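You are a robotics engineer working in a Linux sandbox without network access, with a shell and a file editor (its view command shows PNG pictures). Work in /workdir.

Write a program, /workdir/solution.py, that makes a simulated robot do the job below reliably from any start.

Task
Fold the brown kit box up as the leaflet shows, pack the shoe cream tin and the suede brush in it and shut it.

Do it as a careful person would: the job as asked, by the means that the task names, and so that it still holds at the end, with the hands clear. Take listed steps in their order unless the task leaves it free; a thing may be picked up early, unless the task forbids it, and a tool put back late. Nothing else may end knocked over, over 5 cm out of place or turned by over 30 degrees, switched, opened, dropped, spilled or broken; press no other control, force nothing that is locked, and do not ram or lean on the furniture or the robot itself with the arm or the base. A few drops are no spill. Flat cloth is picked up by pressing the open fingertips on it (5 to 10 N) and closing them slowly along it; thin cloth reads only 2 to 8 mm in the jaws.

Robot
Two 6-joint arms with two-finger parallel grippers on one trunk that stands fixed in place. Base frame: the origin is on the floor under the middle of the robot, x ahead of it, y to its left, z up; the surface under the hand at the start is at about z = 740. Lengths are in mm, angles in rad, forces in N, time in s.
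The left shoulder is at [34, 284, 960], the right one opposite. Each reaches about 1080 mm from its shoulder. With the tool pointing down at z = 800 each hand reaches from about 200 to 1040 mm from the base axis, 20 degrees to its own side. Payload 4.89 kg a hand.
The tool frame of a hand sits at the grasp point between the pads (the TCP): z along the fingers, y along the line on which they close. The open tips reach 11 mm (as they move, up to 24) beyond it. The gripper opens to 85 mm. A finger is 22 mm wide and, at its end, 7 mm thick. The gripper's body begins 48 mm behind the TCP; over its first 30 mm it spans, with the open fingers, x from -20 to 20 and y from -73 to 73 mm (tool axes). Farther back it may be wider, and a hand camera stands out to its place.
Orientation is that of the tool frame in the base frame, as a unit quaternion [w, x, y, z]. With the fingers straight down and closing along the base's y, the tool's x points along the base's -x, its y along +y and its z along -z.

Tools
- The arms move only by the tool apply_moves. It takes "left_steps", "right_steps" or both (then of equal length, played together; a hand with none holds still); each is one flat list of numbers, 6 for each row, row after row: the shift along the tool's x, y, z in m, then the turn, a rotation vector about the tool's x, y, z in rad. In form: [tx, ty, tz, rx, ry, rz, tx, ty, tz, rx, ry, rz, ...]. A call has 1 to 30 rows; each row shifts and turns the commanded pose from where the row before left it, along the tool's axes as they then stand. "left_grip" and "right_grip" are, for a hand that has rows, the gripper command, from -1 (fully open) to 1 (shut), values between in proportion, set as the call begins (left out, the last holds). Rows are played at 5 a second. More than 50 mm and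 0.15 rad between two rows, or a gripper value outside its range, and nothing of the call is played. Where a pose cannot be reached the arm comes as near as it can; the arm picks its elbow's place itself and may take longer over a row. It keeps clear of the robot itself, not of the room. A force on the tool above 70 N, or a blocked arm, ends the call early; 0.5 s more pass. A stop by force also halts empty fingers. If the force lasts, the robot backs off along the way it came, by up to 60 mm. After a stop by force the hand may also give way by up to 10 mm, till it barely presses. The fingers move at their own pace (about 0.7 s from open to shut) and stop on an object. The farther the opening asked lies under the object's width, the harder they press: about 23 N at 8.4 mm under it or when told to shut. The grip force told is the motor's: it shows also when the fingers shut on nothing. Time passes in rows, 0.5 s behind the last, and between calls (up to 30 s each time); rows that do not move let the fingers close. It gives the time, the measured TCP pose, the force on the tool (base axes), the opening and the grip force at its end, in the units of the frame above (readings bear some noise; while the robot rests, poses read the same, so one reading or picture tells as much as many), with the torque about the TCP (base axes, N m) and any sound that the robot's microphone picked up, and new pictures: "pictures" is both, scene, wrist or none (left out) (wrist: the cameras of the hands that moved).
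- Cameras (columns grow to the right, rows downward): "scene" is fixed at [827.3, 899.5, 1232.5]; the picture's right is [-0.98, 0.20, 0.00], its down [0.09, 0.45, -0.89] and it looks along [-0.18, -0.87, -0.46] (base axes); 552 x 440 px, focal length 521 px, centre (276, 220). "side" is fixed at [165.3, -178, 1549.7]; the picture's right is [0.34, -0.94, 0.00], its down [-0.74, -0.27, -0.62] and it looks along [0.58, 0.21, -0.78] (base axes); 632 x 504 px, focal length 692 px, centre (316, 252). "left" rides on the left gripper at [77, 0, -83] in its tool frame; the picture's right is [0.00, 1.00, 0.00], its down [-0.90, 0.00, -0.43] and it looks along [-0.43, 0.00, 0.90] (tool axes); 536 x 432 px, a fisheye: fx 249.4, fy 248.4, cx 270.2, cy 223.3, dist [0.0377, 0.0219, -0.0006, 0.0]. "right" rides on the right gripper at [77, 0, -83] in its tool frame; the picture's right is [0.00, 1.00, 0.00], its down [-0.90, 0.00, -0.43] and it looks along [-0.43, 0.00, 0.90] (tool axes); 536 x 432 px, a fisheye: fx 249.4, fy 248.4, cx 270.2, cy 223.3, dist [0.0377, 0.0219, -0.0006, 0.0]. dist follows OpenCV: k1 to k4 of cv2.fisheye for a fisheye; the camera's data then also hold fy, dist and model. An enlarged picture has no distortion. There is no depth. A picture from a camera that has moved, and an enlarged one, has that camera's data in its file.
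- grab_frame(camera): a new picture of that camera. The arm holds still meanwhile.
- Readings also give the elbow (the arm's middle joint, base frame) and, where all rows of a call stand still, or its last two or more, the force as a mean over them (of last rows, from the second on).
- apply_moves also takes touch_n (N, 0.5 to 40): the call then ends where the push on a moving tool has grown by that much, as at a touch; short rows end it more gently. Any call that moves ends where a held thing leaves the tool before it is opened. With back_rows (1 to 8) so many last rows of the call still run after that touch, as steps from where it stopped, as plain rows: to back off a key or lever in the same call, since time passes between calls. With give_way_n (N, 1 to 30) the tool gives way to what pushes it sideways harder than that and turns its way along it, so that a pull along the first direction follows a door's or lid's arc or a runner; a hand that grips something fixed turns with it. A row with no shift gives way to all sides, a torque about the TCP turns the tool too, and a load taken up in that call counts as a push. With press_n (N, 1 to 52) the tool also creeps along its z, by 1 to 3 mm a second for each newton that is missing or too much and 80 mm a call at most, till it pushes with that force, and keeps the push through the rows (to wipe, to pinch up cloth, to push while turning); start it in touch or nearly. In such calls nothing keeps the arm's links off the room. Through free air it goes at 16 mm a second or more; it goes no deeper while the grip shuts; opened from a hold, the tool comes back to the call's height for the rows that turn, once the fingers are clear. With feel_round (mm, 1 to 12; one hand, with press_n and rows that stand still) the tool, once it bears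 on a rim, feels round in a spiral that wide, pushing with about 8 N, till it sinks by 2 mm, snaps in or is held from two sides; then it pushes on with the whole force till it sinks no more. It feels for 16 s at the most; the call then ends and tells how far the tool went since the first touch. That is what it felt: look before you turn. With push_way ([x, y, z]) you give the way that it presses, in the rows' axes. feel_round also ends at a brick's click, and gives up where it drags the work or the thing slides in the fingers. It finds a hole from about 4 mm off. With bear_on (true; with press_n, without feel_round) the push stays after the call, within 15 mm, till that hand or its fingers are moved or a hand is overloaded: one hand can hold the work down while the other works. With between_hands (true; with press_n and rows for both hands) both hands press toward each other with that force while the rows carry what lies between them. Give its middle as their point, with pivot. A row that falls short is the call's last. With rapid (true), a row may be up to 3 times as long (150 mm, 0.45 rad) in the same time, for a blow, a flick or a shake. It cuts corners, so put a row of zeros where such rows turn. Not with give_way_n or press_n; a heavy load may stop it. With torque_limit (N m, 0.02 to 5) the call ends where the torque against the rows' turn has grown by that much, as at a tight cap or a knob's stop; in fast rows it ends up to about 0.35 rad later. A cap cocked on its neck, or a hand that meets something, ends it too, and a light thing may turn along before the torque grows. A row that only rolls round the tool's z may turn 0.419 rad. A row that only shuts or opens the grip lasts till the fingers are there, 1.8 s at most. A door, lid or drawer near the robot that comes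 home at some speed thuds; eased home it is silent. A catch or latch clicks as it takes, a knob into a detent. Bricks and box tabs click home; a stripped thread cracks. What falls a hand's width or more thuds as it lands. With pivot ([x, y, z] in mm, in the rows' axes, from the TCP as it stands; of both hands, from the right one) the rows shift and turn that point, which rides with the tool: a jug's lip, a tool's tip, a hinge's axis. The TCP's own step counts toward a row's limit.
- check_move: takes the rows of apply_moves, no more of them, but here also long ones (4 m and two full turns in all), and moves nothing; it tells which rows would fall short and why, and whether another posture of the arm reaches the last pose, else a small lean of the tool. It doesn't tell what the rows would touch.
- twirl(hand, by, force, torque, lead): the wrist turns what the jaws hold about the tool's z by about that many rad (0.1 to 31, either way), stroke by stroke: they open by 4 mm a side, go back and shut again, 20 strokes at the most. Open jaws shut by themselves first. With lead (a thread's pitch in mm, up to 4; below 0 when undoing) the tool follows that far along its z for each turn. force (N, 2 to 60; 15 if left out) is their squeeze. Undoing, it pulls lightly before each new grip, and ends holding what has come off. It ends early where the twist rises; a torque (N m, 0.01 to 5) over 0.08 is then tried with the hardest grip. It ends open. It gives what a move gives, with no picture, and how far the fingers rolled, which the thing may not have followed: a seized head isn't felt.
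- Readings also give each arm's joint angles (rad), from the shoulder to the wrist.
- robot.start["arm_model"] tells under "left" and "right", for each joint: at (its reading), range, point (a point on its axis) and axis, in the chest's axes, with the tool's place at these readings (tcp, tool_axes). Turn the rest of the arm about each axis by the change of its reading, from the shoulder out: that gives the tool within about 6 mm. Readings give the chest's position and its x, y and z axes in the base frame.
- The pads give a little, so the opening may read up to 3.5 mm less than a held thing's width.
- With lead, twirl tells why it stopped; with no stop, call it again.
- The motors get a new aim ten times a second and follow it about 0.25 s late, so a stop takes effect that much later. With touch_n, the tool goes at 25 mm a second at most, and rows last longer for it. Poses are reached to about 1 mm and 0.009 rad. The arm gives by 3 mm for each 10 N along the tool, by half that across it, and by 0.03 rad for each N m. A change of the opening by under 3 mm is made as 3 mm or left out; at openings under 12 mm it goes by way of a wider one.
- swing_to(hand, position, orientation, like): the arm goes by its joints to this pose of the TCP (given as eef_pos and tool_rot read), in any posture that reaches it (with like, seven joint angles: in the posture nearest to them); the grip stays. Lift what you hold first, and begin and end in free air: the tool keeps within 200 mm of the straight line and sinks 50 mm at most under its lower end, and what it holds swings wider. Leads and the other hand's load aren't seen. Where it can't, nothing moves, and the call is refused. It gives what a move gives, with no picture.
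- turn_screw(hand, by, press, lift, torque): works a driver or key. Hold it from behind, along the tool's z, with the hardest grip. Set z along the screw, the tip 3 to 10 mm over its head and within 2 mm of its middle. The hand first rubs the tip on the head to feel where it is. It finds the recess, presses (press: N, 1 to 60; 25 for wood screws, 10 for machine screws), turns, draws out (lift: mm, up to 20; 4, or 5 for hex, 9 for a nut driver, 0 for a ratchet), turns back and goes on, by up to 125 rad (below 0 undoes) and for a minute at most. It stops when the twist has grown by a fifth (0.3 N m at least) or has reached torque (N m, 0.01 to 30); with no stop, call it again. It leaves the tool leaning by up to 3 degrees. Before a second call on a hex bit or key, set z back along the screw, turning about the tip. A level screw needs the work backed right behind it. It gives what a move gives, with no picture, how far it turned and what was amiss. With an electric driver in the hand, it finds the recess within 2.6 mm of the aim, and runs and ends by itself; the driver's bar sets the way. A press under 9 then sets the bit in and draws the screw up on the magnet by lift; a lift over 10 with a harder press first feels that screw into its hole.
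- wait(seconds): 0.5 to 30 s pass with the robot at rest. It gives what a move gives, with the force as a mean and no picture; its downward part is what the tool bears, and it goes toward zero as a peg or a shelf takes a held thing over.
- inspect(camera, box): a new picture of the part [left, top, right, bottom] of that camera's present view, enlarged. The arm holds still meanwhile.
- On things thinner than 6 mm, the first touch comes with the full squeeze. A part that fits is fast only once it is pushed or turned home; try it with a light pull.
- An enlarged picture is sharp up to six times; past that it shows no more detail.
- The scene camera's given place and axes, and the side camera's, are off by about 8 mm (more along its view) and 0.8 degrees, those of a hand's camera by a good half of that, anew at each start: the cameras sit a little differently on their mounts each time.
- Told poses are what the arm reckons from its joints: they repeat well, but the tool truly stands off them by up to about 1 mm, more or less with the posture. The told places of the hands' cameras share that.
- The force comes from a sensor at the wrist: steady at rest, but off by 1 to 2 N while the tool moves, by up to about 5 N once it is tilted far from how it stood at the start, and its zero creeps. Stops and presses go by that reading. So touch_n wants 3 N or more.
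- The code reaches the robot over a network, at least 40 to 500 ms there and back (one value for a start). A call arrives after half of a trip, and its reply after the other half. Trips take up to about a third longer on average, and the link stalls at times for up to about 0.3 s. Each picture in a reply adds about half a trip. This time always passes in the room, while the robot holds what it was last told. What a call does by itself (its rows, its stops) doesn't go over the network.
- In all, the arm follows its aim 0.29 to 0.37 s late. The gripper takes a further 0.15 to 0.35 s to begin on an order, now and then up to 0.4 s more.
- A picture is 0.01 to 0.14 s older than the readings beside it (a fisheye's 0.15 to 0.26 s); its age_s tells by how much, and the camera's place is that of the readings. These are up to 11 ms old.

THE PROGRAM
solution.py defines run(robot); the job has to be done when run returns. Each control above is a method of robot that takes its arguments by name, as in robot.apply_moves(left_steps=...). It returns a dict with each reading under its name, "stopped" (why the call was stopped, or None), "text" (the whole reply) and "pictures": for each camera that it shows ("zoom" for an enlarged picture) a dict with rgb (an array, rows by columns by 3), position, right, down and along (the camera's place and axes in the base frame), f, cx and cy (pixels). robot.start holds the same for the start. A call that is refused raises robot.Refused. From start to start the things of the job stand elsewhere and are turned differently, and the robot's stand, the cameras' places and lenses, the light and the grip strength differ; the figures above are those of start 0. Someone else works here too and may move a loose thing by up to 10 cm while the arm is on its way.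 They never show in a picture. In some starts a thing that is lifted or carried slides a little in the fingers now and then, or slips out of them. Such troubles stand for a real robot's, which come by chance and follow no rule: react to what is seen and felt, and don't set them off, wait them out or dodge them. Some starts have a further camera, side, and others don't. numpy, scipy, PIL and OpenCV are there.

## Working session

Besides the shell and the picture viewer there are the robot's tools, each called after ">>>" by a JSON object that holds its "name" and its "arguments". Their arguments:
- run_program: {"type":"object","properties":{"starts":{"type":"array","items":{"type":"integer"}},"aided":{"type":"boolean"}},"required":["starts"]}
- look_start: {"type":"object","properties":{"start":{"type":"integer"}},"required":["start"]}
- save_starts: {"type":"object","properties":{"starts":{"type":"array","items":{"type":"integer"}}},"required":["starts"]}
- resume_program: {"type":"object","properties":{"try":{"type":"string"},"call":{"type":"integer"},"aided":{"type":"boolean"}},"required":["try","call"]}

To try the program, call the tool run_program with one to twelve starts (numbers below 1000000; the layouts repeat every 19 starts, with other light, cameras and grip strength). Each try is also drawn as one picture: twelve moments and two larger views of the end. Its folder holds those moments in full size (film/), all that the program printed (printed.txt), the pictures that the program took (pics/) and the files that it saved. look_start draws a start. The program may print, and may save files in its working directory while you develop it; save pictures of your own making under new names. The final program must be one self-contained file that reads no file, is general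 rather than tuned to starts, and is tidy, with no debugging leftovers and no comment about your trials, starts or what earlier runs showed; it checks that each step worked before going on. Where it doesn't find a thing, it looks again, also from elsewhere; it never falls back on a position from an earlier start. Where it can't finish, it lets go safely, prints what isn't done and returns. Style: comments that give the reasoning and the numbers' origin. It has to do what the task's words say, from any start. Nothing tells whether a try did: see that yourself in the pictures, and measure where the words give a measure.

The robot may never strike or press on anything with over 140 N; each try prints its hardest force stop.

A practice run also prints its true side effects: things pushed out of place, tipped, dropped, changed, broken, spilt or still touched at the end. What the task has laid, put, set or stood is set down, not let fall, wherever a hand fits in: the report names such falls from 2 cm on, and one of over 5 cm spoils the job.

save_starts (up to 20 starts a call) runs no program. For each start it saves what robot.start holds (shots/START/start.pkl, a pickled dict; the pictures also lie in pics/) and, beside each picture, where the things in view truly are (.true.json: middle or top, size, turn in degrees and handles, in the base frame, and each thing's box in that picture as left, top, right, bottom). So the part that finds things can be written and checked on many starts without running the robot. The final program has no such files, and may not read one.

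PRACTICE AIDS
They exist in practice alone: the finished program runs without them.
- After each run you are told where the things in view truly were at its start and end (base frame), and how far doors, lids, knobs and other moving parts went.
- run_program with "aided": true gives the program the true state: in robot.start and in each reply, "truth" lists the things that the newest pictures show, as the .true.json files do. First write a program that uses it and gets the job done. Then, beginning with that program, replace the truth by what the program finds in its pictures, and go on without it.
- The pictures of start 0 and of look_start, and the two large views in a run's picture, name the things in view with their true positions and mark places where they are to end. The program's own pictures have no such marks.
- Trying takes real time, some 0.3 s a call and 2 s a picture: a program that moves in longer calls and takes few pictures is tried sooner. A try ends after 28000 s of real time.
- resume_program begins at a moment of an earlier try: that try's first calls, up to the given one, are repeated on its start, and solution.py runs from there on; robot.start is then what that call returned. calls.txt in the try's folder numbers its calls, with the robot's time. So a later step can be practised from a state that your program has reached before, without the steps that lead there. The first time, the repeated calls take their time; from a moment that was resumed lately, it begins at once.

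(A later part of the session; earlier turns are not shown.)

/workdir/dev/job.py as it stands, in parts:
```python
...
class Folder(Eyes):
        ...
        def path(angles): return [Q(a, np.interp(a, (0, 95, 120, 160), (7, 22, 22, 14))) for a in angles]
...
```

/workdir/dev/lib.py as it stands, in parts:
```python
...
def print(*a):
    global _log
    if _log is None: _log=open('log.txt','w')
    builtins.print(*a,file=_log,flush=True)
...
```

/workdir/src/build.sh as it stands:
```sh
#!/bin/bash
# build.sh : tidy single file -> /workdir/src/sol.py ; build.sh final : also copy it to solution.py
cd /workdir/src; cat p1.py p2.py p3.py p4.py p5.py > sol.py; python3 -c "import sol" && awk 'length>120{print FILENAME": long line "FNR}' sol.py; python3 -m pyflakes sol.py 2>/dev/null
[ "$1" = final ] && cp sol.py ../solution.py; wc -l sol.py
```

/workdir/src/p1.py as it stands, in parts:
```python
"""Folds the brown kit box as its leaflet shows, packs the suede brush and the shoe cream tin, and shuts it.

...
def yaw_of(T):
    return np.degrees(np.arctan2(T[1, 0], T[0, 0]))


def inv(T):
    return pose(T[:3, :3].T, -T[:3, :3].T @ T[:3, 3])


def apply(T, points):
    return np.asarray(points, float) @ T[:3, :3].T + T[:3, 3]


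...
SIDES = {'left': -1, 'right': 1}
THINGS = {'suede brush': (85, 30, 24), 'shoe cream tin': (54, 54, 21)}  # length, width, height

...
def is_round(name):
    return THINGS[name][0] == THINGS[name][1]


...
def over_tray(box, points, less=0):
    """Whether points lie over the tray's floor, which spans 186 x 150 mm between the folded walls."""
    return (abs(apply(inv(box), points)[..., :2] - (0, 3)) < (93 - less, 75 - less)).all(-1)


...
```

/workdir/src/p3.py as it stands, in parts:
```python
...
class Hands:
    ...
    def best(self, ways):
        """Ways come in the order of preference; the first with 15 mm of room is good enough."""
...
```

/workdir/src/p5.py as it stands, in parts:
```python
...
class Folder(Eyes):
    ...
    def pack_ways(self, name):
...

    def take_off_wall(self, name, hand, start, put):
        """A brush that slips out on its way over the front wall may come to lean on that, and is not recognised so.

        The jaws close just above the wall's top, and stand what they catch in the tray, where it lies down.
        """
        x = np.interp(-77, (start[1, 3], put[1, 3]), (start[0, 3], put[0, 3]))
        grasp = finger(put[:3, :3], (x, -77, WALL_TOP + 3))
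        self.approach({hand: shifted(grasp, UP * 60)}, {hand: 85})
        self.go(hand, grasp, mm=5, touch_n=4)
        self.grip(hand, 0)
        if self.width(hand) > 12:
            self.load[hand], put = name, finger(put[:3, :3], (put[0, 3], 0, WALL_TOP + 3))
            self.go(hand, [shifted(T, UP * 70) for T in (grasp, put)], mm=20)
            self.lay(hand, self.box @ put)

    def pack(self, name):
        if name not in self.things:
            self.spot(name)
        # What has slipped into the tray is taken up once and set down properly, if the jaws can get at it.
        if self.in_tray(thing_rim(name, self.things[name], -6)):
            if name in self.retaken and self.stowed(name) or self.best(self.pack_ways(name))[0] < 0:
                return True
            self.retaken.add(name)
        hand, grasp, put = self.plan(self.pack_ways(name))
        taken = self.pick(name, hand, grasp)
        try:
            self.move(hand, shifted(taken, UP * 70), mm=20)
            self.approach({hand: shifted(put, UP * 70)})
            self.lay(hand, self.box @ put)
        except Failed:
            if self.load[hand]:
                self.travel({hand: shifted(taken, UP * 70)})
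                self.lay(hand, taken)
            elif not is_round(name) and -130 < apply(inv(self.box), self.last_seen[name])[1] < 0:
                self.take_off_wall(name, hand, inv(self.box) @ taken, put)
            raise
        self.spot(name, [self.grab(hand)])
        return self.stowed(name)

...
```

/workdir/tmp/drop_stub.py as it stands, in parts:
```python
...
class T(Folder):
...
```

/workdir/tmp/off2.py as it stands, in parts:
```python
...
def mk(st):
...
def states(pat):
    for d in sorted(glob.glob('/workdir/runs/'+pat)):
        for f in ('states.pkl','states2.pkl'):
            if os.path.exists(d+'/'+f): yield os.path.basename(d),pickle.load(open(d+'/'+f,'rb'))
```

```bash
cd /workdir; cat src/p3.py
```

```text
# --------------------------------------------------------------------------------------------------------- moving

# One way for a hand to do its part of a step: the poses that it passes (box frame), the card in its way at each,
# what the step needs to carry it out, and the thing that it is after, which is then no obstacle.
Option = namedtuple('Option', 'cost hand poses opening clouds payload wanted', defaults=[None])
Rated = namedtuple('Rated', 'room cost hand balls payload')
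NO_WAY = (-99, None)
AMPLE = 22  # room beyond this is worth no lean of the hand


def rows_for(start, path, mm):
    """The rows of apply_moves along a path, none longer than so many mm or than 0.14 rad."""
    rows = []
    for goal in path:
        shift, turn = step_between(start, goal)
        count = int(max(np.linalg.norm(shift) / mm, np.linalg.norm(turn) / 0.14)) + 1
        poses = [start @ pose(Rotation.from_rotvec(turn * part).as_matrix(), shift * part)
                 for part in np.linspace(0, 1, count + 1)]
        for A, B in zip(poses, poses[1:]):
            shift, turn = step_between(A, B)
            rows.append([*shift / 1000, *turn])
        start = goal
    return rows


def flat_list(rows):
    return [float(value) for row in rows for value in row]


def still(count):
    return [[0] * 6] * count


class Hands:
    """Moves the hands, and keeps them off each other and off all that is known of the room."""

    def __init__(self, robot):
        self.robot = robot
        self.readings = dict(robot.start)
        self.heard = ''
        self.aim = {hand: self.at(hand) for hand in HANDS}  # the commanded poses
        self.opening = {hand: self.width(hand) for hand in HANDS}  # the commanded openings
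        self.zero = {hand: np.zeros(3) for hand in HANDS}
        self.load = dict.fromkeys(HANDS)  # the thing that each hand carries
        self.table, self.table_edges = 740., []  # the stated height, till it is measured
        self.box, self.angles, self.root = None, {}, 'base'
        self.leaflet = None
        self.things, self.last_seen = {}, {}

    def call(self, control, **arguments):
        reply = getattr(self.robot, control)(**arguments)
        self.readings.update(reply)
        self.heard += ' '.join(line for line in reply['text'].split('\n') if line.startswith('heard'))
        return reply

    def at(self, hand):
        w, x, y, z = self.readings[hand + '_tool_rot']
        return pose(Rotation.from_quat([x, y, z, w]).as_matrix(), self.readings[hand + '_eef_pos'])

    def beyond(self, hand, T):
        """How far the hand stands from a pose, in the box's frame."""
        return (inv(self.box) @ self.at(hand) - T)[:3, 3]

    def force(self, hand):
        """The force on the hand since it last settled, in the box's axes."""
        return self.box[:3, :3].T @ (np.array(self.readings[hand + '_ft_force']) - self.zero[hand])

    def width(self, hand):
        return self.readings[hand + '_gripper_width']

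    def settle(self, hand):
        """In free air: takes the measured pose as the commanded one, and the force as zero."""
        self.aim[hand] = self.at(hand)
        self.zero[hand] = np.array(self.readings[hand + '_ft_force'])

    def move(self, hand, path, mm=45, rest=1, opening=None, **options):
        """Moves through poses of the base frame at so many mm a row, then rests for some rows.

        Returns the reason for a stop at a touch, or for one where card sprang out of the jaws. Other stops fail.
        """
        path = path if isinstance(path, list) else [path]
        rows = rows_for(self.aim[hand], path, mm) + still(rest)
        if opening is not None:
            self.opening[hand] = opening
            options[hand + '_grip'] = float(1 - opening / 42.5)
        for first in range(0, len(rows), 30):
            why = self.call('apply_moves', **{hand + '_steps': flat_list(rows[first:first + 30])}, **options)['stopped']
            if why:
                self.aim[hand] = self.at(hand)
            emptied = 'held thing' in (why or '')
            if self.load[hand] and (emptied or self.width(hand) < 12):
                name, self.load[hand] = self.load[hand], None
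                self.last_seen[name] = self.at(hand)[:3, 3]
                raise Failed(f'the {name} has slipped out of the jaws')
            if why and not emptied and 'touch_n' not in options:
                raise Failed(f'the {hand} hand was {why}')
            if why:
                return why
        self.aim[hand] = self.at(hand) if 'press_n' in options else path[-1]
        return None

    def go(self, hand, path, **options):
        """Like move, in the box's frame."""
        return self.move(hand, [self.box @ T for T in (path if isinstance(path, list) else [path])], **options)

    def nudge(self, goals):
        """Shifts both hands at once by a few mm, to poses in the box's frame."""
        steps = {}
        for hand, T in goals.items():
            shift = step_between(self.aim[hand], self.box @ T)[0] / 1000
            steps[hand + '_steps'] = flat_list([[*shift / 3, 0, 0, 0]] * 3 + still(3))
            self.aim[hand] = self.box @ T
        why = self.call('apply_moves', **steps)['stopped']
        if why:
            raise Failed(f'a hand was {why}')

    def grip(self, hand, opening):
        self.move(hand, self.aim[hand], rest=4, opening=opening)

    def release(self, hand, opening):
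        """Opens while easing upward: fingers that are pressed on the table jam as they open."""
        self.aim[hand] = self.at(hand)
        self.move(hand, shifted(self.aim[hand], UP * 3), rest=3, opening=opening)

    def rise(self, mm):
        count = int(mm / 40) + 1
        rows = {hand: [[*self.at(hand)[2, :3] * mm / count / 1000, 0, 0, 0]] * count + still(2) for hand in HANDS}
        self.call('apply_moves', **{hand + '_steps': flat_list(rows[hand]) for hand in HANDS})
        for hand in HANDS:
            self.settle(hand)

    def rise_to(self, height):
        self.rise(max(1, *(self.table + height - self.at(hand)[2, 3] for hand in HANDS)))

    def cloud(self, angles=(), without=(), root=None):
        """The card as an obstacle, in the box's frame."""
        frames = panel_frames({**self.angles, **dict(angles)}, root or self.root)
        return cKDTree(np.vstack([apply(frames[name], FACE[name]) for name in PANELS if name not in without]))

    def off_leaflet(self, points):
        """The distance from the wedge that the leaflet and its stand fill: 440 wide, 193 deep and 265 high."""
        x, y, z = np.moveaxis(apply(inv(self.leaflet), points), -1, 0)
        out = np.stack([abs(x) - 220, z * sin(27) - y * cos(27), z - 265, y - 193], -1)
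        return np.where(out.max(-1) > 0, np.linalg.norm(np.maximum(out, 0), axis=-1), out.max(-1))

    def off_things(self, points, wanted=None):
        """The distance from the brush and the tin, each taken as a bar with round ends."""
        least = np.full(points.shape[:-1], 999.)
        for name, T in self.things.items():
            if name != wanted:
                length, width, height = THINGS[name]
                straight = 0 if is_round(name) else (length - width) / 2 + 3
                x, y, z = np.moveaxis(apply(inv(T), points), -1, 0)
                beside = np.maximum(np.hypot(np.maximum(abs(x) - straight, 0), y) - width / 2, 0)
                least = np.minimum(least, np.hypot(beside, np.maximum(z - height, 0)))
        return least

    def on_table(self, points):
        """How far inside the table's edges points lie."""
        return np.min([out - points @ heading(yaw) for yaw, out in self.table_edges], 0)

    def room(self, hand, T, opening, cloud, at_work=False, wanted=None):
        """The arm's balls, and its margins to the joints' limits, the leaflet, the things, the card and the table.

        At work the fingertips touch card and table, and the rest of the hand may come 12 mm nearer than on the way.
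        """
        balls = ARM[hand].balls(T, opening)
        if self.load[hand]:
            length, width, _ = THINGS[self.load[hand]]
            ends = apply(T, [(side * (length - width) / 2, 0, 10) for side in (-1, 1)])
            balls = np.vstack([balls, np.column_stack([ends, [width / 2 + 3] * 2])])
        free, nearer = (balls[FINGERTIP_BALLS:], 12) if at_work else (balls, 0)
        leaflet = card = 99
        if self.leaflet is not None:
            leaflet = (self.off_leaflet(balls[:, :3]) - balls[:, 3]).min()
        if cloud is not None:
            card = (cloud.query(apply(inv(self.box), free[:, :3]))[0] - free[:, 3]).min()
        things = (self.off_things(balls[:, :3], wanted) - balls[:, 3]).min()
        table = (free[:, 2] - free[:, 3]).min() - self.table
        return balls, [ARM[hand].spare(T), leaflet, things + nearer, card + nearer, table + nearer]

    def rate(self, options):
        """The options that are in reach, the best first."""
        rated = []
        for cost, hand, poses, opening, clouds, payload, wanted in options:
            poses = [self.box @ T for T in poses]
            if any(ARM[hand].spare(T) < -4 for T in poses):
                continue
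            rolls = [ARM[hand].solve(T).roll for T in poses]
            if (abs(np.diff(rolls)) > 180).any():  # the last joint would have to pass its stop
                continue
            stages = zip(range(max(len(poses), len(clouds))), itertools.cycle(poses), itertools.cycle(clouds))
            balls, margins = zip(*(self.room(hand, T, opening, cloud, True, wanted) for _, T, cloud in stages))
            rated.append(Rated(min(AMPLE, np.min(margins)), cost + 0.01 * abs(rolls[0]), hand, balls, payload))
        return sorted(rated, key=lambda option: option.cost - option.room)

    def choose(self, workers, holders=None):
        """The room and the payloads of the best pair of options. A hand that works alone has the other at home."""
        workers, alone = self.rate(workers), holders is None
        if not workers:
            return NO_WAY
        if alone:
            holders = [Option(0, hand, [inv(self.box) @ self.home(hand)], 85, [None], None) for hand in HANDS]
        holders, score, best = self.rate(holders), -np.inf, NO_WAY
        for a in workers:
            for b in holders:
                cost = a.cost + b.cost
                if b.room - cost <= score:
                    break
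                if a.hand != b.hand and a.room - cost > score:
                    room = min(a.room, b.room, *(gap(p, q) for p in a.balls for q in b.balls))
                    if room - cost > score:
                        score, best = room - cost, (room, a.payload if alone else (a.payload, b.payload))
        return best

    def best(self, ways):
        """Ways come in the order of preference; the first with 15 mm of room is good enough."""
        found = NO_WAY
        for way in ways:
            found = best_of([found, self.choose(*way)])
            if found[0] > 15:
                break
        return found

    def plan(self, ways):
        room, payload = self.best(ways)
        if room < 0:
            raise Failed('there is no room for the hands')
        return payload

    def home(self, hand):
        """Out of the other hand's way, above the leaflet, and with the camera looking at the table."""
        return pose(upright(-X), [400, 400 * ARM[hand].side, self.table + 330])

    def detours(self, hand, start, goal):
        """Poses to pass on the way: first plainly up, across and down, then by way of home, then at random."""
        def raised(T, height, back):
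            inward = unit((ARM[hand].shoulder - T[:3, 3]) * [1, 1, 0])
            return shifted(T, UP * max(0, self.table + height - T[2, 3]) + back * inward)

        for height, first, last in itertools.product((110, 170, 240, 320), (0, 40), (0, 40)):
            yield [raised(start, height, first), raised(goal, height, last)]
        for height, back in itertools.product((130, 220, 320), (0, 40)):
            yield [raised(start, height, back), self.home(hand), raised(goal, height, back)]
        random = np.random.default_rng(0)
        for _ in range(60):
            yield [shifted(T, random.normal(0, 45, 3) + 130 * (UP * random.random() - T[:3, 2] * random.random()))
                   for T in (start, goal)]

    def route(self, hand, goal, opening, other_pose):
        """A free path to the goal while the other hand stands at the given pose, or None."""
        start, cloud = self.at(hand), None if self.box is None else self.cloud()
        other = ARM[OTHER[hand]].balls(other_pose, self.opening[OTHER[hand]])

        def margins(T):
            balls, room = self.room(hand, T, opening, cloud)
            return np.array(room + [gap(balls, other)])

        def is_free(T):
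            # The ends may be tighter than the rest of the way, which has to widen by a tenth of its distance.
            near_ends = [room - 3 + 0.1 * distance(T, end) for room, end in ends]
            return (margins(T) >= np.min([[2, 25, 15, 15, 15, 25], *near_ends], 0)).all()

        ends = [(margins(T), T) for T in (start, goal)]
        if ends[1][0][-1] < 0:
            return None
        for via in self.detours(hand, start, goal):
            path = [T for A, B in zip([start] + via, via + [goal]) for T in ARM[hand].blend(A, B)]
            if all(map(is_free, path)):
                return path
        return None

    def follow(self, hand, path, opening=None):
        self.settle(hand)
        self.move(hand, path, rest=2, opening=opening)
        self.settle(hand)
        if distance(self.at(hand), path[-1]) > 10:
            raise Failed(f'the {hand} hand fell short')

    def travel(self, goals, openings=()):
        """Takes the hands to their goals, in an order that leaves each a free way; one may wait at home meanwhile.

        A hand that has no goal goes home.
        """
        idle = {hand: self.home(hand) for hand in HANDS
                if hand not in goals and distance(self.at(hand), self.home(hand)) > 20}
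        goals, openings = {hand: ARM[hand].within_reach(T, 5) for hand, T in {**idle, **goals}.items()}, dict(openings)
        widest = {hand: max(self.opening[hand], openings.get(hand, 0)) for hand in HANDS}
        for parked in (None, *(hand for hand in HANDS if [hand] != list(goals))):
            if parked:
                path = self.route(parked, self.home(parked), widest[parked], self.at(OTHER[parked]))
                if path is None:
                    continue
                self.follow(parked, path)
            for order in itertools.permutations(goals):
                paths, stands = {}, {hand: self.at(hand) for hand in HANDS}
                for hand in order:
                    paths[hand] = self.route(hand, goals[hand], widest[hand], stands[OTHER[hand]])
                    stands[hand] = goals[hand]
                    if paths[hand] is None:
                        break
                else:
                    for hand in order:
                        self.follow(hand, paths[hand], openings.get(hand))
                    return
        raise Failed('there is no free way for the hands')

    def presses(self, points, clouds, leans=(0, 15, 27, 38), height=CARD):
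        """Options for shut fingers to press on points of the box, where the table bears these."""
        for hand, point, lean in itertools.product(HANDS, points, leans):
            if self.on_table(apply(self.box, [*point, 0])) < 15:
                continue
            for toward, camera in itertools.product(range(0, 360, 45) if lean else [0], range(0, 360, 45)):
                R = upright(heading(camera), heading(toward), lean)
                stand = finger(R, [*point, height], lowest(R))
                yield Option(lean * 0.2, hand, [stand], 0, clouds, (hand, stand))
```

```bash
cd /workdir; cp src/p5.py tmp/p5_with_take_off_wall.py; python3 - <<'EOF'
import re
s=open('src/p5.py').read()
a=s.index("    def take_off_wall("); b=s.index("    def pack(self, name):")
s=s[:a]+s[b:]
old="""            elif not is_round(name) and -130 < apply(inv(self.box), self.last_seen[name])[1] < 0:
                self.take_off_wall(name, hand, inv(self.box) @ taken, put)
"""
assert old in s
s=s.replace(old,"")
open('src/p5.py','w').write(s)
s=open('src/p1.py').read()
old="THINGS = {'suede brush': (85, 30, 24), 'shoe cream tin': (54, 54, 21)}"
assert old in s
s=s.replace(old,"THINGS = {'shoe cream tin': (54, 54, 21), 'suede brush': (85, 30, 24)}")
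s=s.replace("packs the suede brush and the shoe cream tin,","packs the shoe cream tin and the suede brush,")
open('src/p1.py','w').write(s)
EOF
sed -n 120,214p src/p2.py; src/build.sh; cat tmp/off2.py | head -40
```

```text
    flat = silhouette([outline[..., :2] / 2 + 250 for outline in rims(np.eye(4), {})], (500, 500))  # 2 mm a pixel
    plan = Plan((650, 0), table, 650, 8)
    card = plan.mean(views, lambda view: (view.brown > BROWN) & (view.brown < 0.52))
    return plan.match(card, shape(flat), shape(cv2.dilate(flat, np.ones((25, 25)))), range(0, 360, 3), 380)


def find_leaflet(views, box):
    """The leaflet's white lower edge lies in the table's plane; its whole outline tells which such edge it is."""
    white = {view: np.clip(view.bright / np.percentile(view.bright, 99) * 4 - 2.6, 0, 1) for view in views}

    def whiteness(outline):
        seen, value = np.sum([[sample(image, view.pixels(outline[0])) for image in (view.seen, white[view])]
                              for view in views], 0)
        return value.sum() / (seen.sum() + 50)

    plan = Plan(box[:3, 3], box[2, 3], 700, 7)
    image = plan.mean(views, white.get, least=2)
    edges = [plan.match(image, lambda u, v: (abs(u) < 210) & (v > 0) & (v < 21),
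                        lambda u, v: (abs(u) < 260) & (abs(v) < 21), range(yaw, yaw + 30, 2), 265)[1]
             for yaw in range(0, 360, 30)]
    return best_of((whiteness(leaflet_rim(T, -8)) - whiteness(leaflet_rim(T, 12)), T) for T in edges)


def find_table_edges(views, box):
    """The table's edge toward the robot and one square to it, each as (yaw of the outward normal, distance).

    The floor is a little warmer in colour than the table, so an edge is a line along which brown rises outward.
    """
    plan = Plan(box[:3, 3], box[2, 3], 500, 4)
    brown = plan.mean(views, lambda view: view.brown, least=3)
    brown[grown(brown > 0.13, 5)] = np.nan
    slope = np.nan_to_num(np.dstack(np.gradient(np.clip(brown, 0, 0.04))[::-1])).reshape(-1, 2)
    points = plan.points.reshape(-1, 3) - box[:3, 3]

    def line(yaw):
        normal = heading(yaw)
        out = points @ normal
        profile = np.bincount((out[out > 0] / plan.pitch).astype(int), slope[out > 0] @ normal[:2])
        profile = np.convolve(profile, [-0.5, -0.5, 0, 1, 1, 0, -0.5, -0.5], 'same')
        return profile.max(), yaw, plan.pitch * profile.argmax() + normal @ box[:3, 3]

    first = max(map(line, np.arange(90, 270, 0.5)))
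    return [first[1:], max(line(first[1] + 90), line(first[1] - 90))[1:]]


def footprint(name, more):
    length, width, _ = THINGS[name]
    if is_round(name):
        return lambda u, v: np.hypot(u, v) < width / 2 + more
    return lambda u, v: (abs(u) < length / 2 + more) & (abs(v) < width / 2 + more)


def find_on_table(views, name, centre, half, hidden):
    """A brown patch of the thing's size at the height of its top, outside the outlines of what is known.

    The score is near 1 where the thing lies.
    """
    masks = {}
    for view in views:
        glare = view.bright > 1.2 * cv2.medianBlur(view.bright.astype(np.uint8), 101)  # the tin's lid may shine
        masks[view] = ((view.brown > 0.25) | glare & is_round(name)) & ~grown(view.covered(hidden), 5)
    table, yaws = centre[2], range(0, 180, 10)
    for half, pitch in ((half, 5), (80, 1.5)):
        plan = Plan(centre, table + THINGS[name][2] - 1, half, pitch)
        score, T = plan.match(plan.mean(views, masks.get), footprint(name, 0), footprint(name, 12),
                              [0] if is_round(name) else yaws, 64)
        centre, yaws = T[:3, 3], yaw_of(T) + np.arange(-8, 9, 2)
    return score, flat_pose(*centre[:2], table, yaw_of(T))


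def find_in_tray(view, name, box, others):
    """On the brown floor of the tray, the brush shows by its lighter wood and the tin by the gold ring on its lid.

    Their contrasts in log warm, 0.6 and 0.28, are scaled to 1.
    """
    def ring(inner, outer):
        return lambda u, v: (np.hypot(u, v) > inner) & (np.hypot(u, v) < outer)

    floor = box[2, 3] + CARD
    plan = Plan(box[:3, 3], floor + THINGS[name][2] - 1, 130, 1)
    image = plan.mean([view], lambda view: np.log(np.maximum(view.warm, 5)))
    image[~over_tray(box, plan.points) | grown(plan.mean([view], lambda view: view.brown) < 0.1, 7)] = np.nan
    for other, T in others.items():
        u, v, _ = np.moveaxis(apply(inv(T), plan.points), -1, 0)
        image[footprint(other, 6)(u, v)] = np.nan
    if is_round(name):
        (score, T), contrast = plan.match(image, ring(21, 23.5), ring(18, 26.5), [0], 30), 0.28
    else:
        (score, T), contrast = plan.match(image, footprint(name, -2), footprint(name, 8), range(0, 180, 4), 60), 0.6
    return score / contrast, flat_pose(*T[:2, 3], floor, yaw_of(T))


Edges = namedtuple('Edges', 'face index normal place agree')

1844 sol.py
import sys,pickle,time,glob,os; sys.path.insert(0,'/workdir/dev'); sys.path.insert(0,'/workdir/src')
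import job, sol, numpy as np
from sol import *
def mk(st):
    rd={}
    for h in HANDS:
        T=st['aim'][h]; x,y,z,w=Rotation.from_matrix(T[:3,:3]).as_quat()
        rd.update({h+'_tool_rot':[w,x,y,z],h+'_eef_pos':T[:3,3].copy(),h+'_gripper_width':st['opening'][h],h+'_ft_force':[0,0,0]})
    class R: start=rd; Refused=ValueError
    n=sol.Folder(R)
    for k in ('table','box','angles','root','leaflet','things','opening'): setattr(n,k,st[k])
    n.locked=st.get('locked',())
    n.table_edges=st['table_edges'] if 'table_edges' in st else [tuple(e[1:]) for e in st['edges']]
    return n
def states(pat):
    for d in sorted(glob.glob('/workdir/runs/'+pat)):
        for f in ('states.pkl','states2.pkl'):
            if os.path.exists(d+'/'+f): yield os.path.basename(d),pickle.load(open(d+'/'+f,'rb'))
```

```bash
cd /workdir; cat > tmp/packchk.py <<'EOF'
import sys; sys.path.insert(0,'/workdir/tmp')
from off2 import *
for pat in ('050_*','051_*','056_*'):
  for d,sts in states(pat):
    items=sts.items() if isinstance(sts,dict) else enumerate(sts)
    cand=[(k,st) for k,st in items if st['box'] is not None and st['angles'].get('lid flap',0)>40 and st['root']=='base' and st['angles'].get('lid',0)<40 and len(st['things'])==2 and not any(over_tray(st['box'],T[:3,3]) for T in st['things'].values())]
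    if not cand: print(d,'none'); continue
    k,st=cand[-1]; out=[]
    for order in (list(THINGS),list(THINGS)[::-1]):
        n=mk(st); n.things=dict(n.things)
        for name in order:
            room,p=n.best(n.pack_ways(name))
            if p is None: out.append('NONE'); break
            hand,grasp,put=p; n.things[name]=n.box@put@inv(grasp)
            out.append('%s %3.0f %s y%4.0f'%(name[:3],room,hand[0],yaw_of(put)))
        out.append('|')
    print(d,k,*out,flush=True)
EOF
timeout 550 python3 tmp/packchk.py
```

```text
050_start0 13 sho  22 r y  -0 sue  18 r y  90 | sue  12 r y  90 sho  22 r y  -0 |
050_start1 13 sho  22 r y  -0 sue  18 r y -90 | sue  12 r y -90 sho  22 r y  -0 |
050_start10 none
050_start12 13 sho  22 r y  -0 sue  18 r y -90 | sue  12 r y -90 sho  22 r y  -0 |
050_start13 13 sho  17 r y  -0 sue  18 l y  90 | sue  12 l y  90 sho  17 r y  -0 |
050_start14 13 sho  22 r y  -0 sue  18 l y  90 | sue  12 l y  90 sho  22 r y  -0 |
050_start15 13 sho  22 r y  -0 sue  18 l y  90 | sue  12 l y  90 sho  22 r y  -0 |
050_start16 13 sho  22 l y  -0 sue  18 l y  90 | sue  12 l y  90 sho  22 l y  -0 |
050_start17 13 sho  22 r y  -0 sue  18 l y  90 | sue  12 l y  90 sho  22 r y  -0 |
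050_start18 none
050_start3 none
050_start4 13 sho  22 l y  -0 sue  18 r y  90 | sue  12 r y  90 sho  22 l y  -0 |
051_start21 13 sho  22 r y  -0 sue  18 r y -90 | sue  12 r y -90 sho  22 r y  -0 |
051_start24 13 sho  22 r y  -0 sue  18 l y  90 | sue  12 l y  90 sho  22 r y  -0 |
051_start25 13 sho  22 r y  -0 sue  18 l y  90 | sue  12 l y  90 sho  22 r y  -0 |
051_start26 13 sho  22 l y   0 sue  18 l y  90 | sue  12 l y  90 sho  22 r y  -0 |
051_start27 none
051_start28 13 sho  22 r y  -0 sue  18 r y -90 | sue  12 r y  90 sho  22 r y  -0 |
051_start29 13 sho  22 r y  -0 sue  18 r y  90 | sue  12 r y  90 sho  22 r y  -0 |
051_start30 13 sho  22 r y  -0 sue  18 r y -90 | sue  12 r y -90 sho  22 r y  -0 |
051_start36 13 sho  22 r y  -0 sue  18 l y  90 | sue  12 l y  90 sho  22 r y  -0 |
051_start37 13 sho  22 r y-180 sue  18 l y  90 | sue  12 l y  90 sho  22 r y-180 |
056_start38 13 sho  22 r y  -0 sue  18 r y  90 | sue  12 r y  90 sho  22 r y  -0 |
056_start39 13 sho  22 r y  -0 sue  18 r y -90 | sue  12 r y -90 sho  22 r y  -0 |
056_start41 13 sho  22 r y  -0 sue  18 l y  90 | sue  12 l y  90 sho  22 r y  -0 |
056_start50 13 sho  22 r y  -0 sue  18 r y -90 | sue  12 r y -90 sho  22 r y  -0 |
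056_start52 13 sho  22 r y  -0 sue  18 l y  90 | sue  12 l y  90 sho  22 r y  -0 |
056_start56 13 sho  22 r y-180 sue  18 l y  90 | sue  12 l y  90 sho  22 r y-180 |
```

```bash
cd /workdir; src/build.sh final; cp solution.py bak/sol_064.py; head -3 solution.py
```

```text
1844 sol.py
"""Folds the brown kit box as its leaflet shows, packs the shoe cream tin and the suede brush, and shuts it.

The leaflet's order is: sides up, the four ears in, front wall up, inner wall rolled over till its tabs click, back
```

>>> {"name": "run_program", "arguments": {"starts": [112,113,114,115,116,117,118,119,120,121,122,123], "aided": false}}

```text
start 112: the program ran to its end; ended at 857 s after 386 calls; force stops 0; side effects: none; picture: runs/064_start112/film.png
truly, at the start (base frame, mm): brown kit box middle [608.0, 62.0, 741.0], turned -40.0 degrees; shoe cream tin middle [356.0, -87.0, 750.0], turned -150.0 degrees; brown kit box inside top [609.0, 63.0, 743.0], turned -40.0 degrees; suede brush middle [445.0, -137.0, 752.0], turned 124.0 degrees; brown kit box back wall middle [677.0, 144.0, 741.0], turned to -0.0 degrees (shut 90.0, open 0.0); brown kit box lid middle [742.0, 222.0, 741.0], turned to 0.0 degrees (shut 90.0, open 0.0); brown kit box left lid wing middle [659.0, 297.0, 741.0], turned to 0.0 degrees (shut 90.0, open 0.0); brown kit box left back ear middle [583.0, 222.0, 741.0], turned to 0.0 degrees (shut 90.0, open 0.0); leaflet middle [822.0, -153.0, 873.0], turned -126.0 degrees; brown kit box lid flap middle [805.0, 297.0, 741.0], turned to 0.0 degrees (shut 90.0, open 0.0); brown kit box left side middle [514.0, 141.0, 741.0], turned to 0.0 degrees (shut 90.0, open 0.0); brown kit box right lid wing middle [830.0, 153.0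, 741.0], turned to 0.0 degrees (shut 90.0, open 0.0); brown kit box right back ear middle [770.0, 65.0, 741.0], turned to 0.0 degrees (shut 90.0, open 0.0); brown kit box right side middle [701.0, -17.0, 741.0], turned to 0.0 degrees (shut 90.0, open 0.0); brown kit box right front ear middle [632.0, -99.0, 741.0], turned to -0.0 degrees (shut 90.0, open 0.0); brown kit box front wall middle [539.0, -20.0, 741.0], turned to -0.0 degrees (shut 90.0, open 0.0)
truly, at the end (base frame, mm): brown kit box middle [597.0, 59.0, 741.0], turned -41.0 degrees; shoe cream tin middle [633.0, 27.0, 753.0], turned -115.0 degrees; brown kit box inside top [598.0, 60.0, 743.0], turned -41.0 degrees; suede brush middle [570.0, 84.0, 755.0], turned 49.0 degrees; brown kit box wall top middle [546.0, 0.0, 793.0], turned to 89.6 degrees (shut 90.0, open 0.0); brown kit box lid middle [602.0, 64.0, 792.0], turned to 91.6 degrees (shut 90.0, open 0.0); brown kit box lid flap middle [551.0, 6.0, 771.0], turned to 88.2 degrees (shut 90.0, open 0.0); brown kit box inner wall middle [548.0, 3.0, 767.0], turned to 89.6 degrees (shut 90.0, open 0.0); brown kit box front wall middle [544.0, -3.0, 767.0], turned to 89.4 degrees (shut 90.0, open 0.0); brown kit box right front ear middle [597.0, -45.0, 767.0], turned to 89.6 degrees (shut 90.0, open 0.0); brown kit box left front ear middle [496.0, 44.0, 766.0], turned to 89.6 degrees (shut 90.0, open 0.0); brown kit box right lid wing middle [668.0, 1.0, 773.0], turned to 91.4 degrees (shut 90.0, open 0.0); brown kit box left lid wing middle [531.0, 121.0, 773.0], turned to 91.9 degrees (shut 90.0, open 0.0); brown kit box right side middle [670.0, -5.0, 767.0], turned to 89.2 degrees (shut 90.0, open 0.0); brown kit box left side middle [525.0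, 122.0, 767.0], turned to 91.1 degrees (shut 90.0, open 0.0); brown kit box back wall middle [651.0, 121.0, 767.0], turned to 88.4 degrees (shut 90.0, open 0.0)
truly, parts that move: brown kit box back wall turns from 90 (shut) to 0 (open) degrees: -0 at the start, -0 to 90.5 on the way, 88.4 at the end; brown kit box lid turns from 90 (shut) to 0 (open) degrees: 0 at the start, -0.6 to 91.6 on the way, 91.6 at the end; brown kit box left lid wing turns from 90 (shut) to 0 (open) degrees: 0 at the start, 0 to 164.9 on the way, 91.9 at the end; brown kit box left back ear turns from 90 (shut) to 0 (open) degrees: 0 at the start, -24.2 to 164.8 on the way, 89.5 at the end; brown kit box lid flap turns from 90 (shut) to 0 (open) degrees: 0 at the start, 0 to 121.1 on the way, 88.2 at the end; brown kit box left side turns from 90 (shut) to 0 (open) degrees: 0 at the start, 0 to 145.1 on the way, 91.1 at the end; brown kit box right lid wing turns from 90 (shut) to 0 (open) degrees: 0 at the start, 0 to 164.5 on the way, 91.4 at the end; brown kit box right back ear turns from 90 (shut) to 0 (open) degrees: 0 at the start, -13.8 to 162.7 on the way, 89.5 at the end
shoe cream tin packed: the shoe cream tin has slipped out of the jaws
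The box is folded, packed and shut.

start 113: the program ran to its end; ended at 848 s after 386 calls; force stops 0; side effects: none; picture: runs/064_start113/film.png
truly, at the start (base frame, mm): brown kit box middle [480.0, 155.0, 741.0], turned 31.0 degrees; shoe cream tin middle [479.0, -120.0, 750.0], turned -63.0 degrees; brown kit box inside top [479.0, 157.0, 743.0], turned 31.0 degrees; suede brush middle [623.0, -130.0, 752.0], turned -62.0 degrees; leaflet middle [819.0, 258.0, 873.0], turned -93.0 degrees; brown kit box right side middle [585.0, 218.0, 741.0], turned to 0.0 degrees (shut 90.0, open 0.0); brown kit box right back ear middle [530.0, 310.0, 741.0], turned to 0.0 degrees (shut 90.0, open 0.0); brown kit box right front ear middle [640.0, 126.0, 741.0], turned to -0.0 degrees (shut 90.0, open 0.0); brown kit box back wall middle [425.0, 247.0, 741.0], turned to -0.0 degrees (shut 90.0, open 0.0); brown kit box right lid wing middle [467.0, 395.0, 741.0], turned to 0.0 degrees (shut 90.0, open 0.0); brown kit box inner wall middle [564.0, 14.0, 741.0], turned to -0.0 degrees (shut 90.0, open 0.0); brown kit box left front ear middle [430.0, 0.0, 741.0], turned to -0.0 degrees (shut 90.0, open 0.0); brown kit box front wall middle [535.0, 63.0, 741.0], turned to -0.0 degrees (shut 90.0, open 0.0); brown kit box wall top middle [550.0, 38.0, 741.0], turned to -0.0 degrees (shut 90.0, open 0.0); brown kit box lid middle [372.0, 335.0, 741.0], turned to -0.0 degrees (shut 90.0, open 0.0); brown kit box left side middle [375.0, 93.0, 741.0], turned to 0.0 degrees (shut 90.0, open 0.0)
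truly, at the end (base frame, mm): brown kit box middle [481.0, 159.0, 741.0], turned 11.0 degrees; shoe cream tin middle [526.0, 167.0, 753.0], turned 97.0 degrees; brown kit box inside top [481.0, 160.0, 743.0], turned 11.0 degrees; suede brush middle [445.0, 153.0, 755.0], turned -80.0 degrees; brown kit box wall top middle [496.0, 82.0, 792.0], turned to 91.4 degrees (shut 90.0, open 0.0); brown kit box lid middle [480.0, 166.0, 792.0], turned to 92.6 degrees (shut 90.0, open 0.0); brown kit box lid flap middle [494.0, 90.0, 771.0], turned to 87.1 degrees (shut 90.0, open 0.0); brown kit box inner wall middle [495.0, 85.0, 767.0], turned to 87.8 degrees (shut 90.0, open 0.0); brown kit box front wall middle [496.0, 78.0, 767.0], turned to 89.4 degrees (shut 90.0, open 0.0); brown kit box right front ear middle [561.0, 94.0, 767.0], turned to 89.6 degrees (shut 90.0, open 0.0); brown kit box left front ear middle [430.0, 69.0, 767.0], turned to 89.6 degrees (shut 90.0, open 0.0); brown kit box right lid wing middle [571.0, 180.0, 773.0], turned to 89.2 degrees (shut 90.0, open 0.0); brown kit box left lid wing middle [390.0, 146.0, 773.0], turned to 90.7 degrees (shut 90.0, open 0.0); brown kit box right side middle [576.0, 176.0, 767.0], turned to 90.7 degrees (shut 90.0, open 0.0); brown kit box left side middle [387.0, 141.0, 767.0], turned to 90.9 degrees (shut 90.0, open 0.0); brown kit box back wall middle [466.0, 240.0, 767.0], turned to 87.5 degrees (shut 90.0, open 0.0)
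truly, parts that move: brown kit box right side turns from 90 (shut) to 0 (open) degrees: 0 at the start, 0 to 142 on the way, 90.7 at the end; brown kit box right back ear turns from 90 (shut) to 0 (open) degrees: 0 at the start, -15.3 to 163.7 on the way, 89.5 at the end; brown kit box right front ear turns from 90 (shut) to 0 (open) degrees: -0 at the start, -15.4 to 168.1 on the way, 89.6 at the end; brown kit box back wall turns from 90 (shut) to 0 (open) degrees: -0 at the start, -0.2 to 90.5 on the way, 87.5 at the end; brown kit box right lid wing turns from 90 (shut) to 0 (open) degrees: 0 at the start, 0 to 162.4 on the way, 89.2 at the end; brown kit box inner wall turns from 90 (shut) to 0 (open) degrees: -0 at the start, -0 to 108 on the way, 87.8 at the end; brown kit box left front ear turns from 90 (shut) to 0 (open) degrees: -0 at the start, -24.2 to 166.6 on the way, 89.6 at the end; brown kit box front wall turns from 90 (shut) to 0 (open) degrees: -0 at the start, -0 to 91.3 on the way, 89.4 at the end
The box is folded, packed and shut.

start 114: the program ran to its end; ended at 822 s after 391 calls; force stops 0; side effects: none; picture: runs/064_start114/film.png
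truly, at the start (base frame, mm): brown kit box middle [744.0, 85.0, 741.0], turned -39.0 degrees; shoe cream tin middle [503.0, -90.0, 750.0], turned -163.0 degrees; brown kit box inside top [746.0, 86.0, 743.0], turned -39.0 degrees; suede brush middle [561.0, -218.0, 752.0], turned -169.0 degrees; brown kit box left side middle [650.0, 162.0, 741.0], turned to 0.0 degrees (shut 90.0, open 0.0); brown kit box left back ear middle [717.0, 245.0, 741.0], turned to 0.0 degrees (shut 90.0, open 0.0); brown kit box left front ear middle [582.0, 78.0, 741.0], turned to -0.0 degrees (shut 90.0, open 0.0); brown kit box back wall middle [812.0, 168.0, 741.0], turned to -0.0 degrees (shut 90.0, open 0.0); brown kit box left lid wing middle [792.0, 320.0, 741.0], turned to 0.0 degrees (shut 90.0, open 0.0); brown kit box front wall middle [677.0, 2.0, 741.0], turned to -0.0 degrees (shut 90.0, open 0.0); brown kit box wall top middle [659.0, -21.0, 741.0], turned to -0.0 degrees (shut 90.0, open 0.0); brown kit box lid middle [877.0, 247.0, 741.0], turned to 0.0 degrees (shut 90.0, open 0.0); brown kit box inner wall middle [641.0, -43.0, 741.0], turned to -0.0 degrees (shut 90.0, open 0.0); leaflet middle [879.0, -190.0, 873.0], turned -138.0 degrees; brown kit box right side middle [839.0, 8.0, 741.0], turned to 0.0 degrees (shut 90.0, open 0.0); brown kit box right back ear middle [907.0, 91.0, 741.0], turned to 0.0 degrees (shut 90.0, open 0.0)
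truly, at the end (base frame, mm): brown kit box middle [677.0, -19.0, 741.0], turned -8.0 degrees; shoe cream tin middle [721.0, -26.0, 753.0], turned -18.0 degrees; brown kit box inside top [677.0, -18.0, 743.0], turned -8.0 degrees; suede brush middle [640.0, -18.0, 755.0], turned 83.0 degrees; brown kit box wall top middle [666.0, -97.0, 792.0], turned to 90.8 degrees (shut 90.0, open 0.0); brown kit box lid middle [678.0, -12.0, 792.0], turned to 92.6 degrees (shut 90.0, open 0.0); brown kit box lid flap middle [667.0, -89.0, 771.0], turned to 87.1 degrees (shut 90.0, open 0.0); brown kit box inner wall middle [666.0, -93.0, 767.0], turned to 88.4 degrees (shut 90.0, open 0.0); brown kit box front wall middle [666.0, -101.0, 767.0], turned to 89.4 degrees (shut 90.0, open 0.0); brown kit box right front ear middle [733.0, -106.0, 767.0], turned to 89.6 degrees (shut 90.0, open 0.0); brown kit box left front ear middle [600.0, -88.0, 767.0], turned to 89.6 degrees (shut 90.0, open 0.0); brown kit box left lid wing middle [586.0, -3.0, 773.0], turned to 90.4 degrees (shut 90.0, open 0.0); brown kit box right lid wing middle [769.0, -28.0, 773.0], turned to 87.9 degrees (shut 90.0, open 0.0); brown kit box left side middle [581.0, -6.0, 767.0], turned to 90.6 degrees (shut 90.0, open 0.0); brown kit box right side middle [773.0, -33.0, 767.0], turned to 89.3 degrees (shut 90.0, open 0.0); brown kit box back wall middle [688.0, 62.0, 767.0], turned to 87.5 degrees (shut 90.0, open 0.0)
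truly, parts that move: brown kit box left side turns from 90 (shut) to 0 (open) degrees: 0 at the start, 0 to 141.1 on the way, 90.6 at the end; brown kit box left back ear turns from 90 (shut) to 0 (open) degrees: 0 at the start, -13.5 to 163.6 on the way, 89.5 at the end; brown kit box left front ear turns from 90 (shut) to 0 (open) degrees: -0 at the start, -13.5 to 161.1 on the way, 89.6 at the end; brown kit box back wall turns from 90 (shut) to 0 (open) degrees: -0 at the start, -0.4 to 90.5 on the way, 87.5 at the end; brown kit box left lid wing turns from 90 (shut) to 0 (open) degrees: 0 at the start, 0 to 166.3 on the way, 90.4 at the end; brown kit box front wall turns from 90 (shut) to 0 (open) degrees: -0 at the start, -0 to 91.3 on the way, 89.4 at the end; brown kit box wall top turns from 90 (shut) to 0 (open) degrees: -0 at the start, -0 to 98.4 on the way, 90.8 at the end; brown kit box lid turns from 90 (shut) to 0 (open) degrees: 0 at the start, -0.7 to 92.6 on the way, 92.6 at the end
The box is folded, packed and shut.

start 115: the program ran to its end; ended at 769 s after 372 calls; force stops 0; side effects: none; picture: runs/064_start115/film.png
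truly, at the start (base frame, mm): brown kit box middle [572.0, 124.0, 741.0], turned -59.0 degrees; shoe cream tin middle [348.0, -55.0, 750.0], turned -171.0 degrees; brown kit box inside top [573.0, 125.0, 743.0], turned -59.0 degrees; suede brush middle [432.0, -131.0, 752.0], turned 176.0 degrees; leaflet middle [754.0, -131.0, 873.0], turned -143.0 degrees; brown kit box right front ear middle [542.0, -36.0, 741.0], turned to -0.0 degrees (shut 90.0, open 0.0); brown kit box left back ear middle [600.0, 284.0, 741.0], turned to 0.0 degrees (shut 90.0, open 0.0); brown kit box back wall middle [664.0, 179.0, 741.0], turned to -0.0 degrees (shut 90.0, open 0.0); brown kit box left lid wing middle [697.0, 329.0, 741.0], turned to 0.0 degrees (shut 90.0, open 0.0); brown kit box lid middle [751.0, 232.0, 741.0], turned to 0.0 degrees (shut 90.0, open 0.0); brown kit box right side middle [635.0, 19.0, 741.0], turned to 0.0 degrees (shut 90.0, open 0.0); brown kit box left side middle [509.0, 229.0, 741.0], turned to 0.0 degrees (shut 90.0, open 0.0); brown kit box inner wall middle [431.0, 39.0, 741.0], turned to -0.0 degrees (shut 90.0, open 0.0); brown kit box wall top middle [455.0, 54.0, 741.0], turned to -0.0 degrees (shut 90.0, open 0.0); brown kit box lid flap middle [835.0, 282.0, 741.0], turned to 0.0 degrees (shut 90.0, open 0.0); brown kit box front wall middle [480.0, 69.0, 741.0], turned to -0.0 degrees (shut 90.0, open 0.0)
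truly, at the end (base frame, mm): brown kit box middle [563.0, 116.0, 741.0], turned -60.0 degrees; shoe cream tin middle [585.0, 77.0, 753.0], turned -81.0 degrees; brown kit box inside top [564.0, 117.0, 743.0], turned -60.0 degrees; suede brush middle [545.0, 151.0, 755.0], turned -150.0 degrees; brown kit box wall top middle [495.0, 76.0, 793.0], turned to 90.4 degrees (shut 90.0, open 0.0); brown kit box lid middle [569.0, 119.0, 792.0], turned to 92.5 degrees (shut 90.0, open 0.0); brown kit box lid flap middle [502.0, 80.0, 771.0], turned to 87.1 degrees (shut 90.0, open 0.0); brown kit box inner wall middle [498.0, 78.0, 767.0], turned to 88.8 degrees (shut 90.0, open 0.0); brown kit box front wall middle [492.0, 74.0, 767.0], turned to 89.4 degrees (shut 90.0, open 0.0); brown kit box left front ear middle [461.0, 134.0, 767.0], turned to 89.6 degrees (shut 90.0, open 0.0); brown kit box right front ear middle [529.0, 18.0, 767.0], turned to 89.6 degrees (shut 90.0, open 0.0); brown kit box left lid wing middle [520.0, 197.0, 773.0], turned to 90.9 degrees (shut 90.0, open 0.0); brown kit box right lid wing middle [613.0, 38.0, 773.0], turned to 90.0 degrees (shut 90.0, open 0.0); brown kit box left side middle [514.0, 199.0, 767.0], turned to 90.6 degrees (shut 90.0, open 0.0); brown kit box right side middle [612.0, 32.0, 767.0], turned to 89.3 degrees (shut 90.0, open 0.0); brown kit box back wall middle [634.0, 158.0, 767.0], turned to 87.5 degrees (shut 90.0, open 0.0)
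truly, parts that move: brown kit box right front ear turns from 90 (shut) to 0 (open) degrees: -0 at the start, -15.7 to 166.2 on the way, 89.6 at the end; brown kit box left back ear turns from 90 (shut) to 0 (open) degrees: 0 at the start, -21.9 to 163.1 on the way, 89.5 at the end; brown kit box back wall turns from 90 (shut) to 0 (open) degrees: -0 at the start, -0 to 90.5 on the way, 87.5 at the end; brown kit box left lid wing turns from 90 (shut) to 0 (open) degrees: 0 at the start, 0 to 164.9 on the way, 90.9 at the end; brown kit box lid turns from 90 (shut) to 0 (open) degrees: 0 at the start, -0.6 to 92.5 on the way, 92.5 at the end; brown kit box right side turns from 90 (shut) to 0 (open) degrees: 0 at the start, 0 to 142 on the way, 89.3 at the end; brown kit box left side turns from 90 (shut) to 0 (open) degrees: 0 at the start, 0 to 144.3 on the way, 90.6 at the end; brown kit box inner wall turns from 90 (shut) to 0 (open) degrees: -0 at the start, -0 to 109.1 on the way, 88.8 at the end
The box is folded, packed and shut.

start 116: the program ran to its end; ended at 815 s after 375 calls; force stops 0; side effects: none; picture: runs/064_start116/film.png
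truly, at the start (base frame, mm): brown kit box middle [599.0, 46.0, 741.0], turned -42.0 degrees; shoe cream tin middle [423.0, -133.0, 750.0], turned -153.0 degrees; brown kit box inside top [600.0, 47.0, 743.0], turned -42.0 degrees; suede brush middle [574.0, -201.0, 752.0], turned -119.0 degrees; brown kit box left back ear middle [579.0, 207.0, 741.0], turned to 0.0 degrees (shut 90.0, open 0.0); brown kit box left lid wing middle [658.0, 279.0, 741.0], turned to 0.0 degrees (shut 90.0, open 0.0); brown kit box left side middle [508.0, 128.0, 741.0], turned to 0.0 degrees (shut 90.0, open 0.0); brown kit box back wall middle [670.0, 126.0, 741.0], turned to -0.0 degrees (shut 90.0, open 0.0); brown kit box lid middle [739.0, 202.0, 741.0], turned to 0.0 degrees (shut 90.0, open 0.0); brown kit box left front ear middle [436.0, 48.0, 741.0], turned to -0.0 degrees (shut 90.0, open 0.0); brown kit box right front ear middle [618.0, -115.0, 741.0], turned to -0.0 degrees (shut 90.0, open 0.0); brown kit box lid flap middle [804.0, 274.0, 741.0], turned to 0.0 degrees (shut 90.0, open 0.0); brown kit box inner wall middle [489.0, -76.0, 741.0], turned to -0.0 degrees (shut 90.0, open 0.0); leaflet middle [830.0, -258.0, 873.0], turned -149.0 degrees; brown kit box wall top middle [508.0, -55.0, 741.0], turned to -0.0 degrees (shut 90.0, open 0.0); brown kit box front wall middle [527.0, -34.0, 741.0], turned to -0.0 degrees (shut 90.0, open 0.0)
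truly, at the end (base frame, mm): brown kit box middle [592.0, 43.0, 741.0], turned -42.0 degrees; shoe cream tin middle [627.0, 10.0, 753.0], turned -45.0 degrees; brown kit box inside top [593.0, 44.0, 743.0], turned -42.0 degrees; suede brush middle [565.0, 69.0, 755.0], turned -132.0 degrees; brown kit box wall top middle [539.0, -16.0, 793.0], turned to 90.0 degrees (shut 90.0, open 0.0); brown kit box lid middle [597.0, 48.0, 792.0], turned to 92.5 degrees (shut 90.0, open 0.0); brown kit box lid flap middle [545.0, -10.0, 771.0], turned to 87.1 degrees (shut 90.0, open 0.0); brown kit box inner wall middle [542.0, -13.0, 767.0], turned to 89.2 degrees (shut 90.0, open 0.0); brown kit box front wall middle [537.0, -18.0, 767.0], turned to 89.4 degrees (shut 90.0, open 0.0); brown kit box right front ear middle [590.0, -61.0, 767.0], turned to 89.6 degrees (shut 90.0, open 0.0); brown kit box left front ear middle [489.0, 29.0, 767.0], turned to 89.6 degrees (shut 90.0, open 0.0); brown kit box right lid wing middle [663.0, -16.0, 773.0], turned to 89.6 degrees (shut 90.0, open 0.0); brown kit box left lid wing middle [526.0, 107.0, 773.0], turned to 91.1 degrees (shut 90.0, open 0.0); brown kit box right side middle [664.0, -22.0, 767.0], turned to 89.3 degrees (shut 90.0, open 0.0); brown kit box left side middle [520.0, 107.0, 767.0], turned to 90.0 degrees (shut 90.0, open 0.0); brown kit box back wall middle [647.0, 104.0, 767.0], turned to 87.5 degrees (shut 90.0, open 0.0)
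truly, parts that move: brown kit box left back ear turns from 90 (shut) to 0 (open) degrees: 0 at the start, -19 to 162.4 on the way, 89.5 at the end; brown kit box left lid wing turns from 90 (shut) to 0 (open) degrees: 0 at the start, 0 to 167.2 on the way, 91.1 at the end; brown kit box left side turns from 90 (shut) to 0 (open) degrees: 0 at the start, 0 to 143.2 on the way, 90 at the end; brown kit box back wall turns from 90 (shut) to 0 (open) degrees: -0 at the start, -0 to 90.5 on the way, 87.5 at the end; brown kit box lid turns from 90 (shut) to 0 (open) degrees: 0 at the start, -0.8 to 92.5 on the way, 92.5 at the end; brown kit box left front ear turns from 90 (shut) to 0 (open) degrees: -0 at the start, -19 to 161.6 on the way, 89.6 at the end; brown kit box right front ear turns from 90 (shut) to 0 (open) degrees: -0 at the start, -13.3 to 161.4 on the way, 89.6 at the end; brown kit box lid flap turns from 90 (shut) to 0 (open) degrees: 0 at the start, 0 to 123.3 on the way, 87.1 at the end
The box is folded, packed and shut.

start 117: the program ran to its end; ended at 962 s after 397 calls; force stops 0; side effects: none; picture: runs/064_start117/film.png
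truly, at the start (base frame, mm): brown kit box middle [630.0, 25.0, 741.0], turned -69.0 degrees; shoe cream tin middle [416.0, -151.0, 750.0], turned -99.0 degrees; brown kit box inside top [631.0, 26.0, 743.0], turned -69.0 degrees; suede brush middle [484.0, -266.0, 752.0], turned 136.0 degrees; brown kit box right front ear middle [573.0, -127.0, 741.0], turned to -0.0 degrees (shut 90.0, open 0.0); brown kit box left side middle [586.0, 140.0, 741.0], turned to 0.0 degrees (shut 90.0, open 0.0); leaflet middle [902.0, -233.0, 873.0], turned -134.0 degrees; brown kit box left front ear middle [486.0, 101.0, 741.0], turned to -0.0 degrees (shut 90.0, open 0.0); brown kit box right side middle [673.0, -89.0, 741.0], turned to 0.0 degrees (shut 90.0, open 0.0); brown kit box left back ear middle [686.0, 177.0, 741.0], turned to 0.0 degrees (shut 90.0, open 0.0); brown kit box front wall middle [529.0, -13.0, 741.0], turned to -0.0 degrees (shut 90.0, open 0.0); brown kit box wall top middle [502.0, -23.0, 741.0], turned to -0.0 degrees (shut 90.0, open 0.0); brown kit box inner wall middle [476.0, -33.0, 741.0], turned to -0.0 degrees (shut 90.0, open 0.0); brown kit box back wall middle [730.0, 64.0, 741.0], turned to -0.0 degrees (shut 90.0, open 0.0); brown kit box right back ear middle [773.0, -51.0, 741.0], turned to 0.0 degrees (shut 90.0, open 0.0); brown kit box left lid wing middle [789.0, 205.0, 741.0], turned to 0.0 degrees (shut 90.0, open 0.0)
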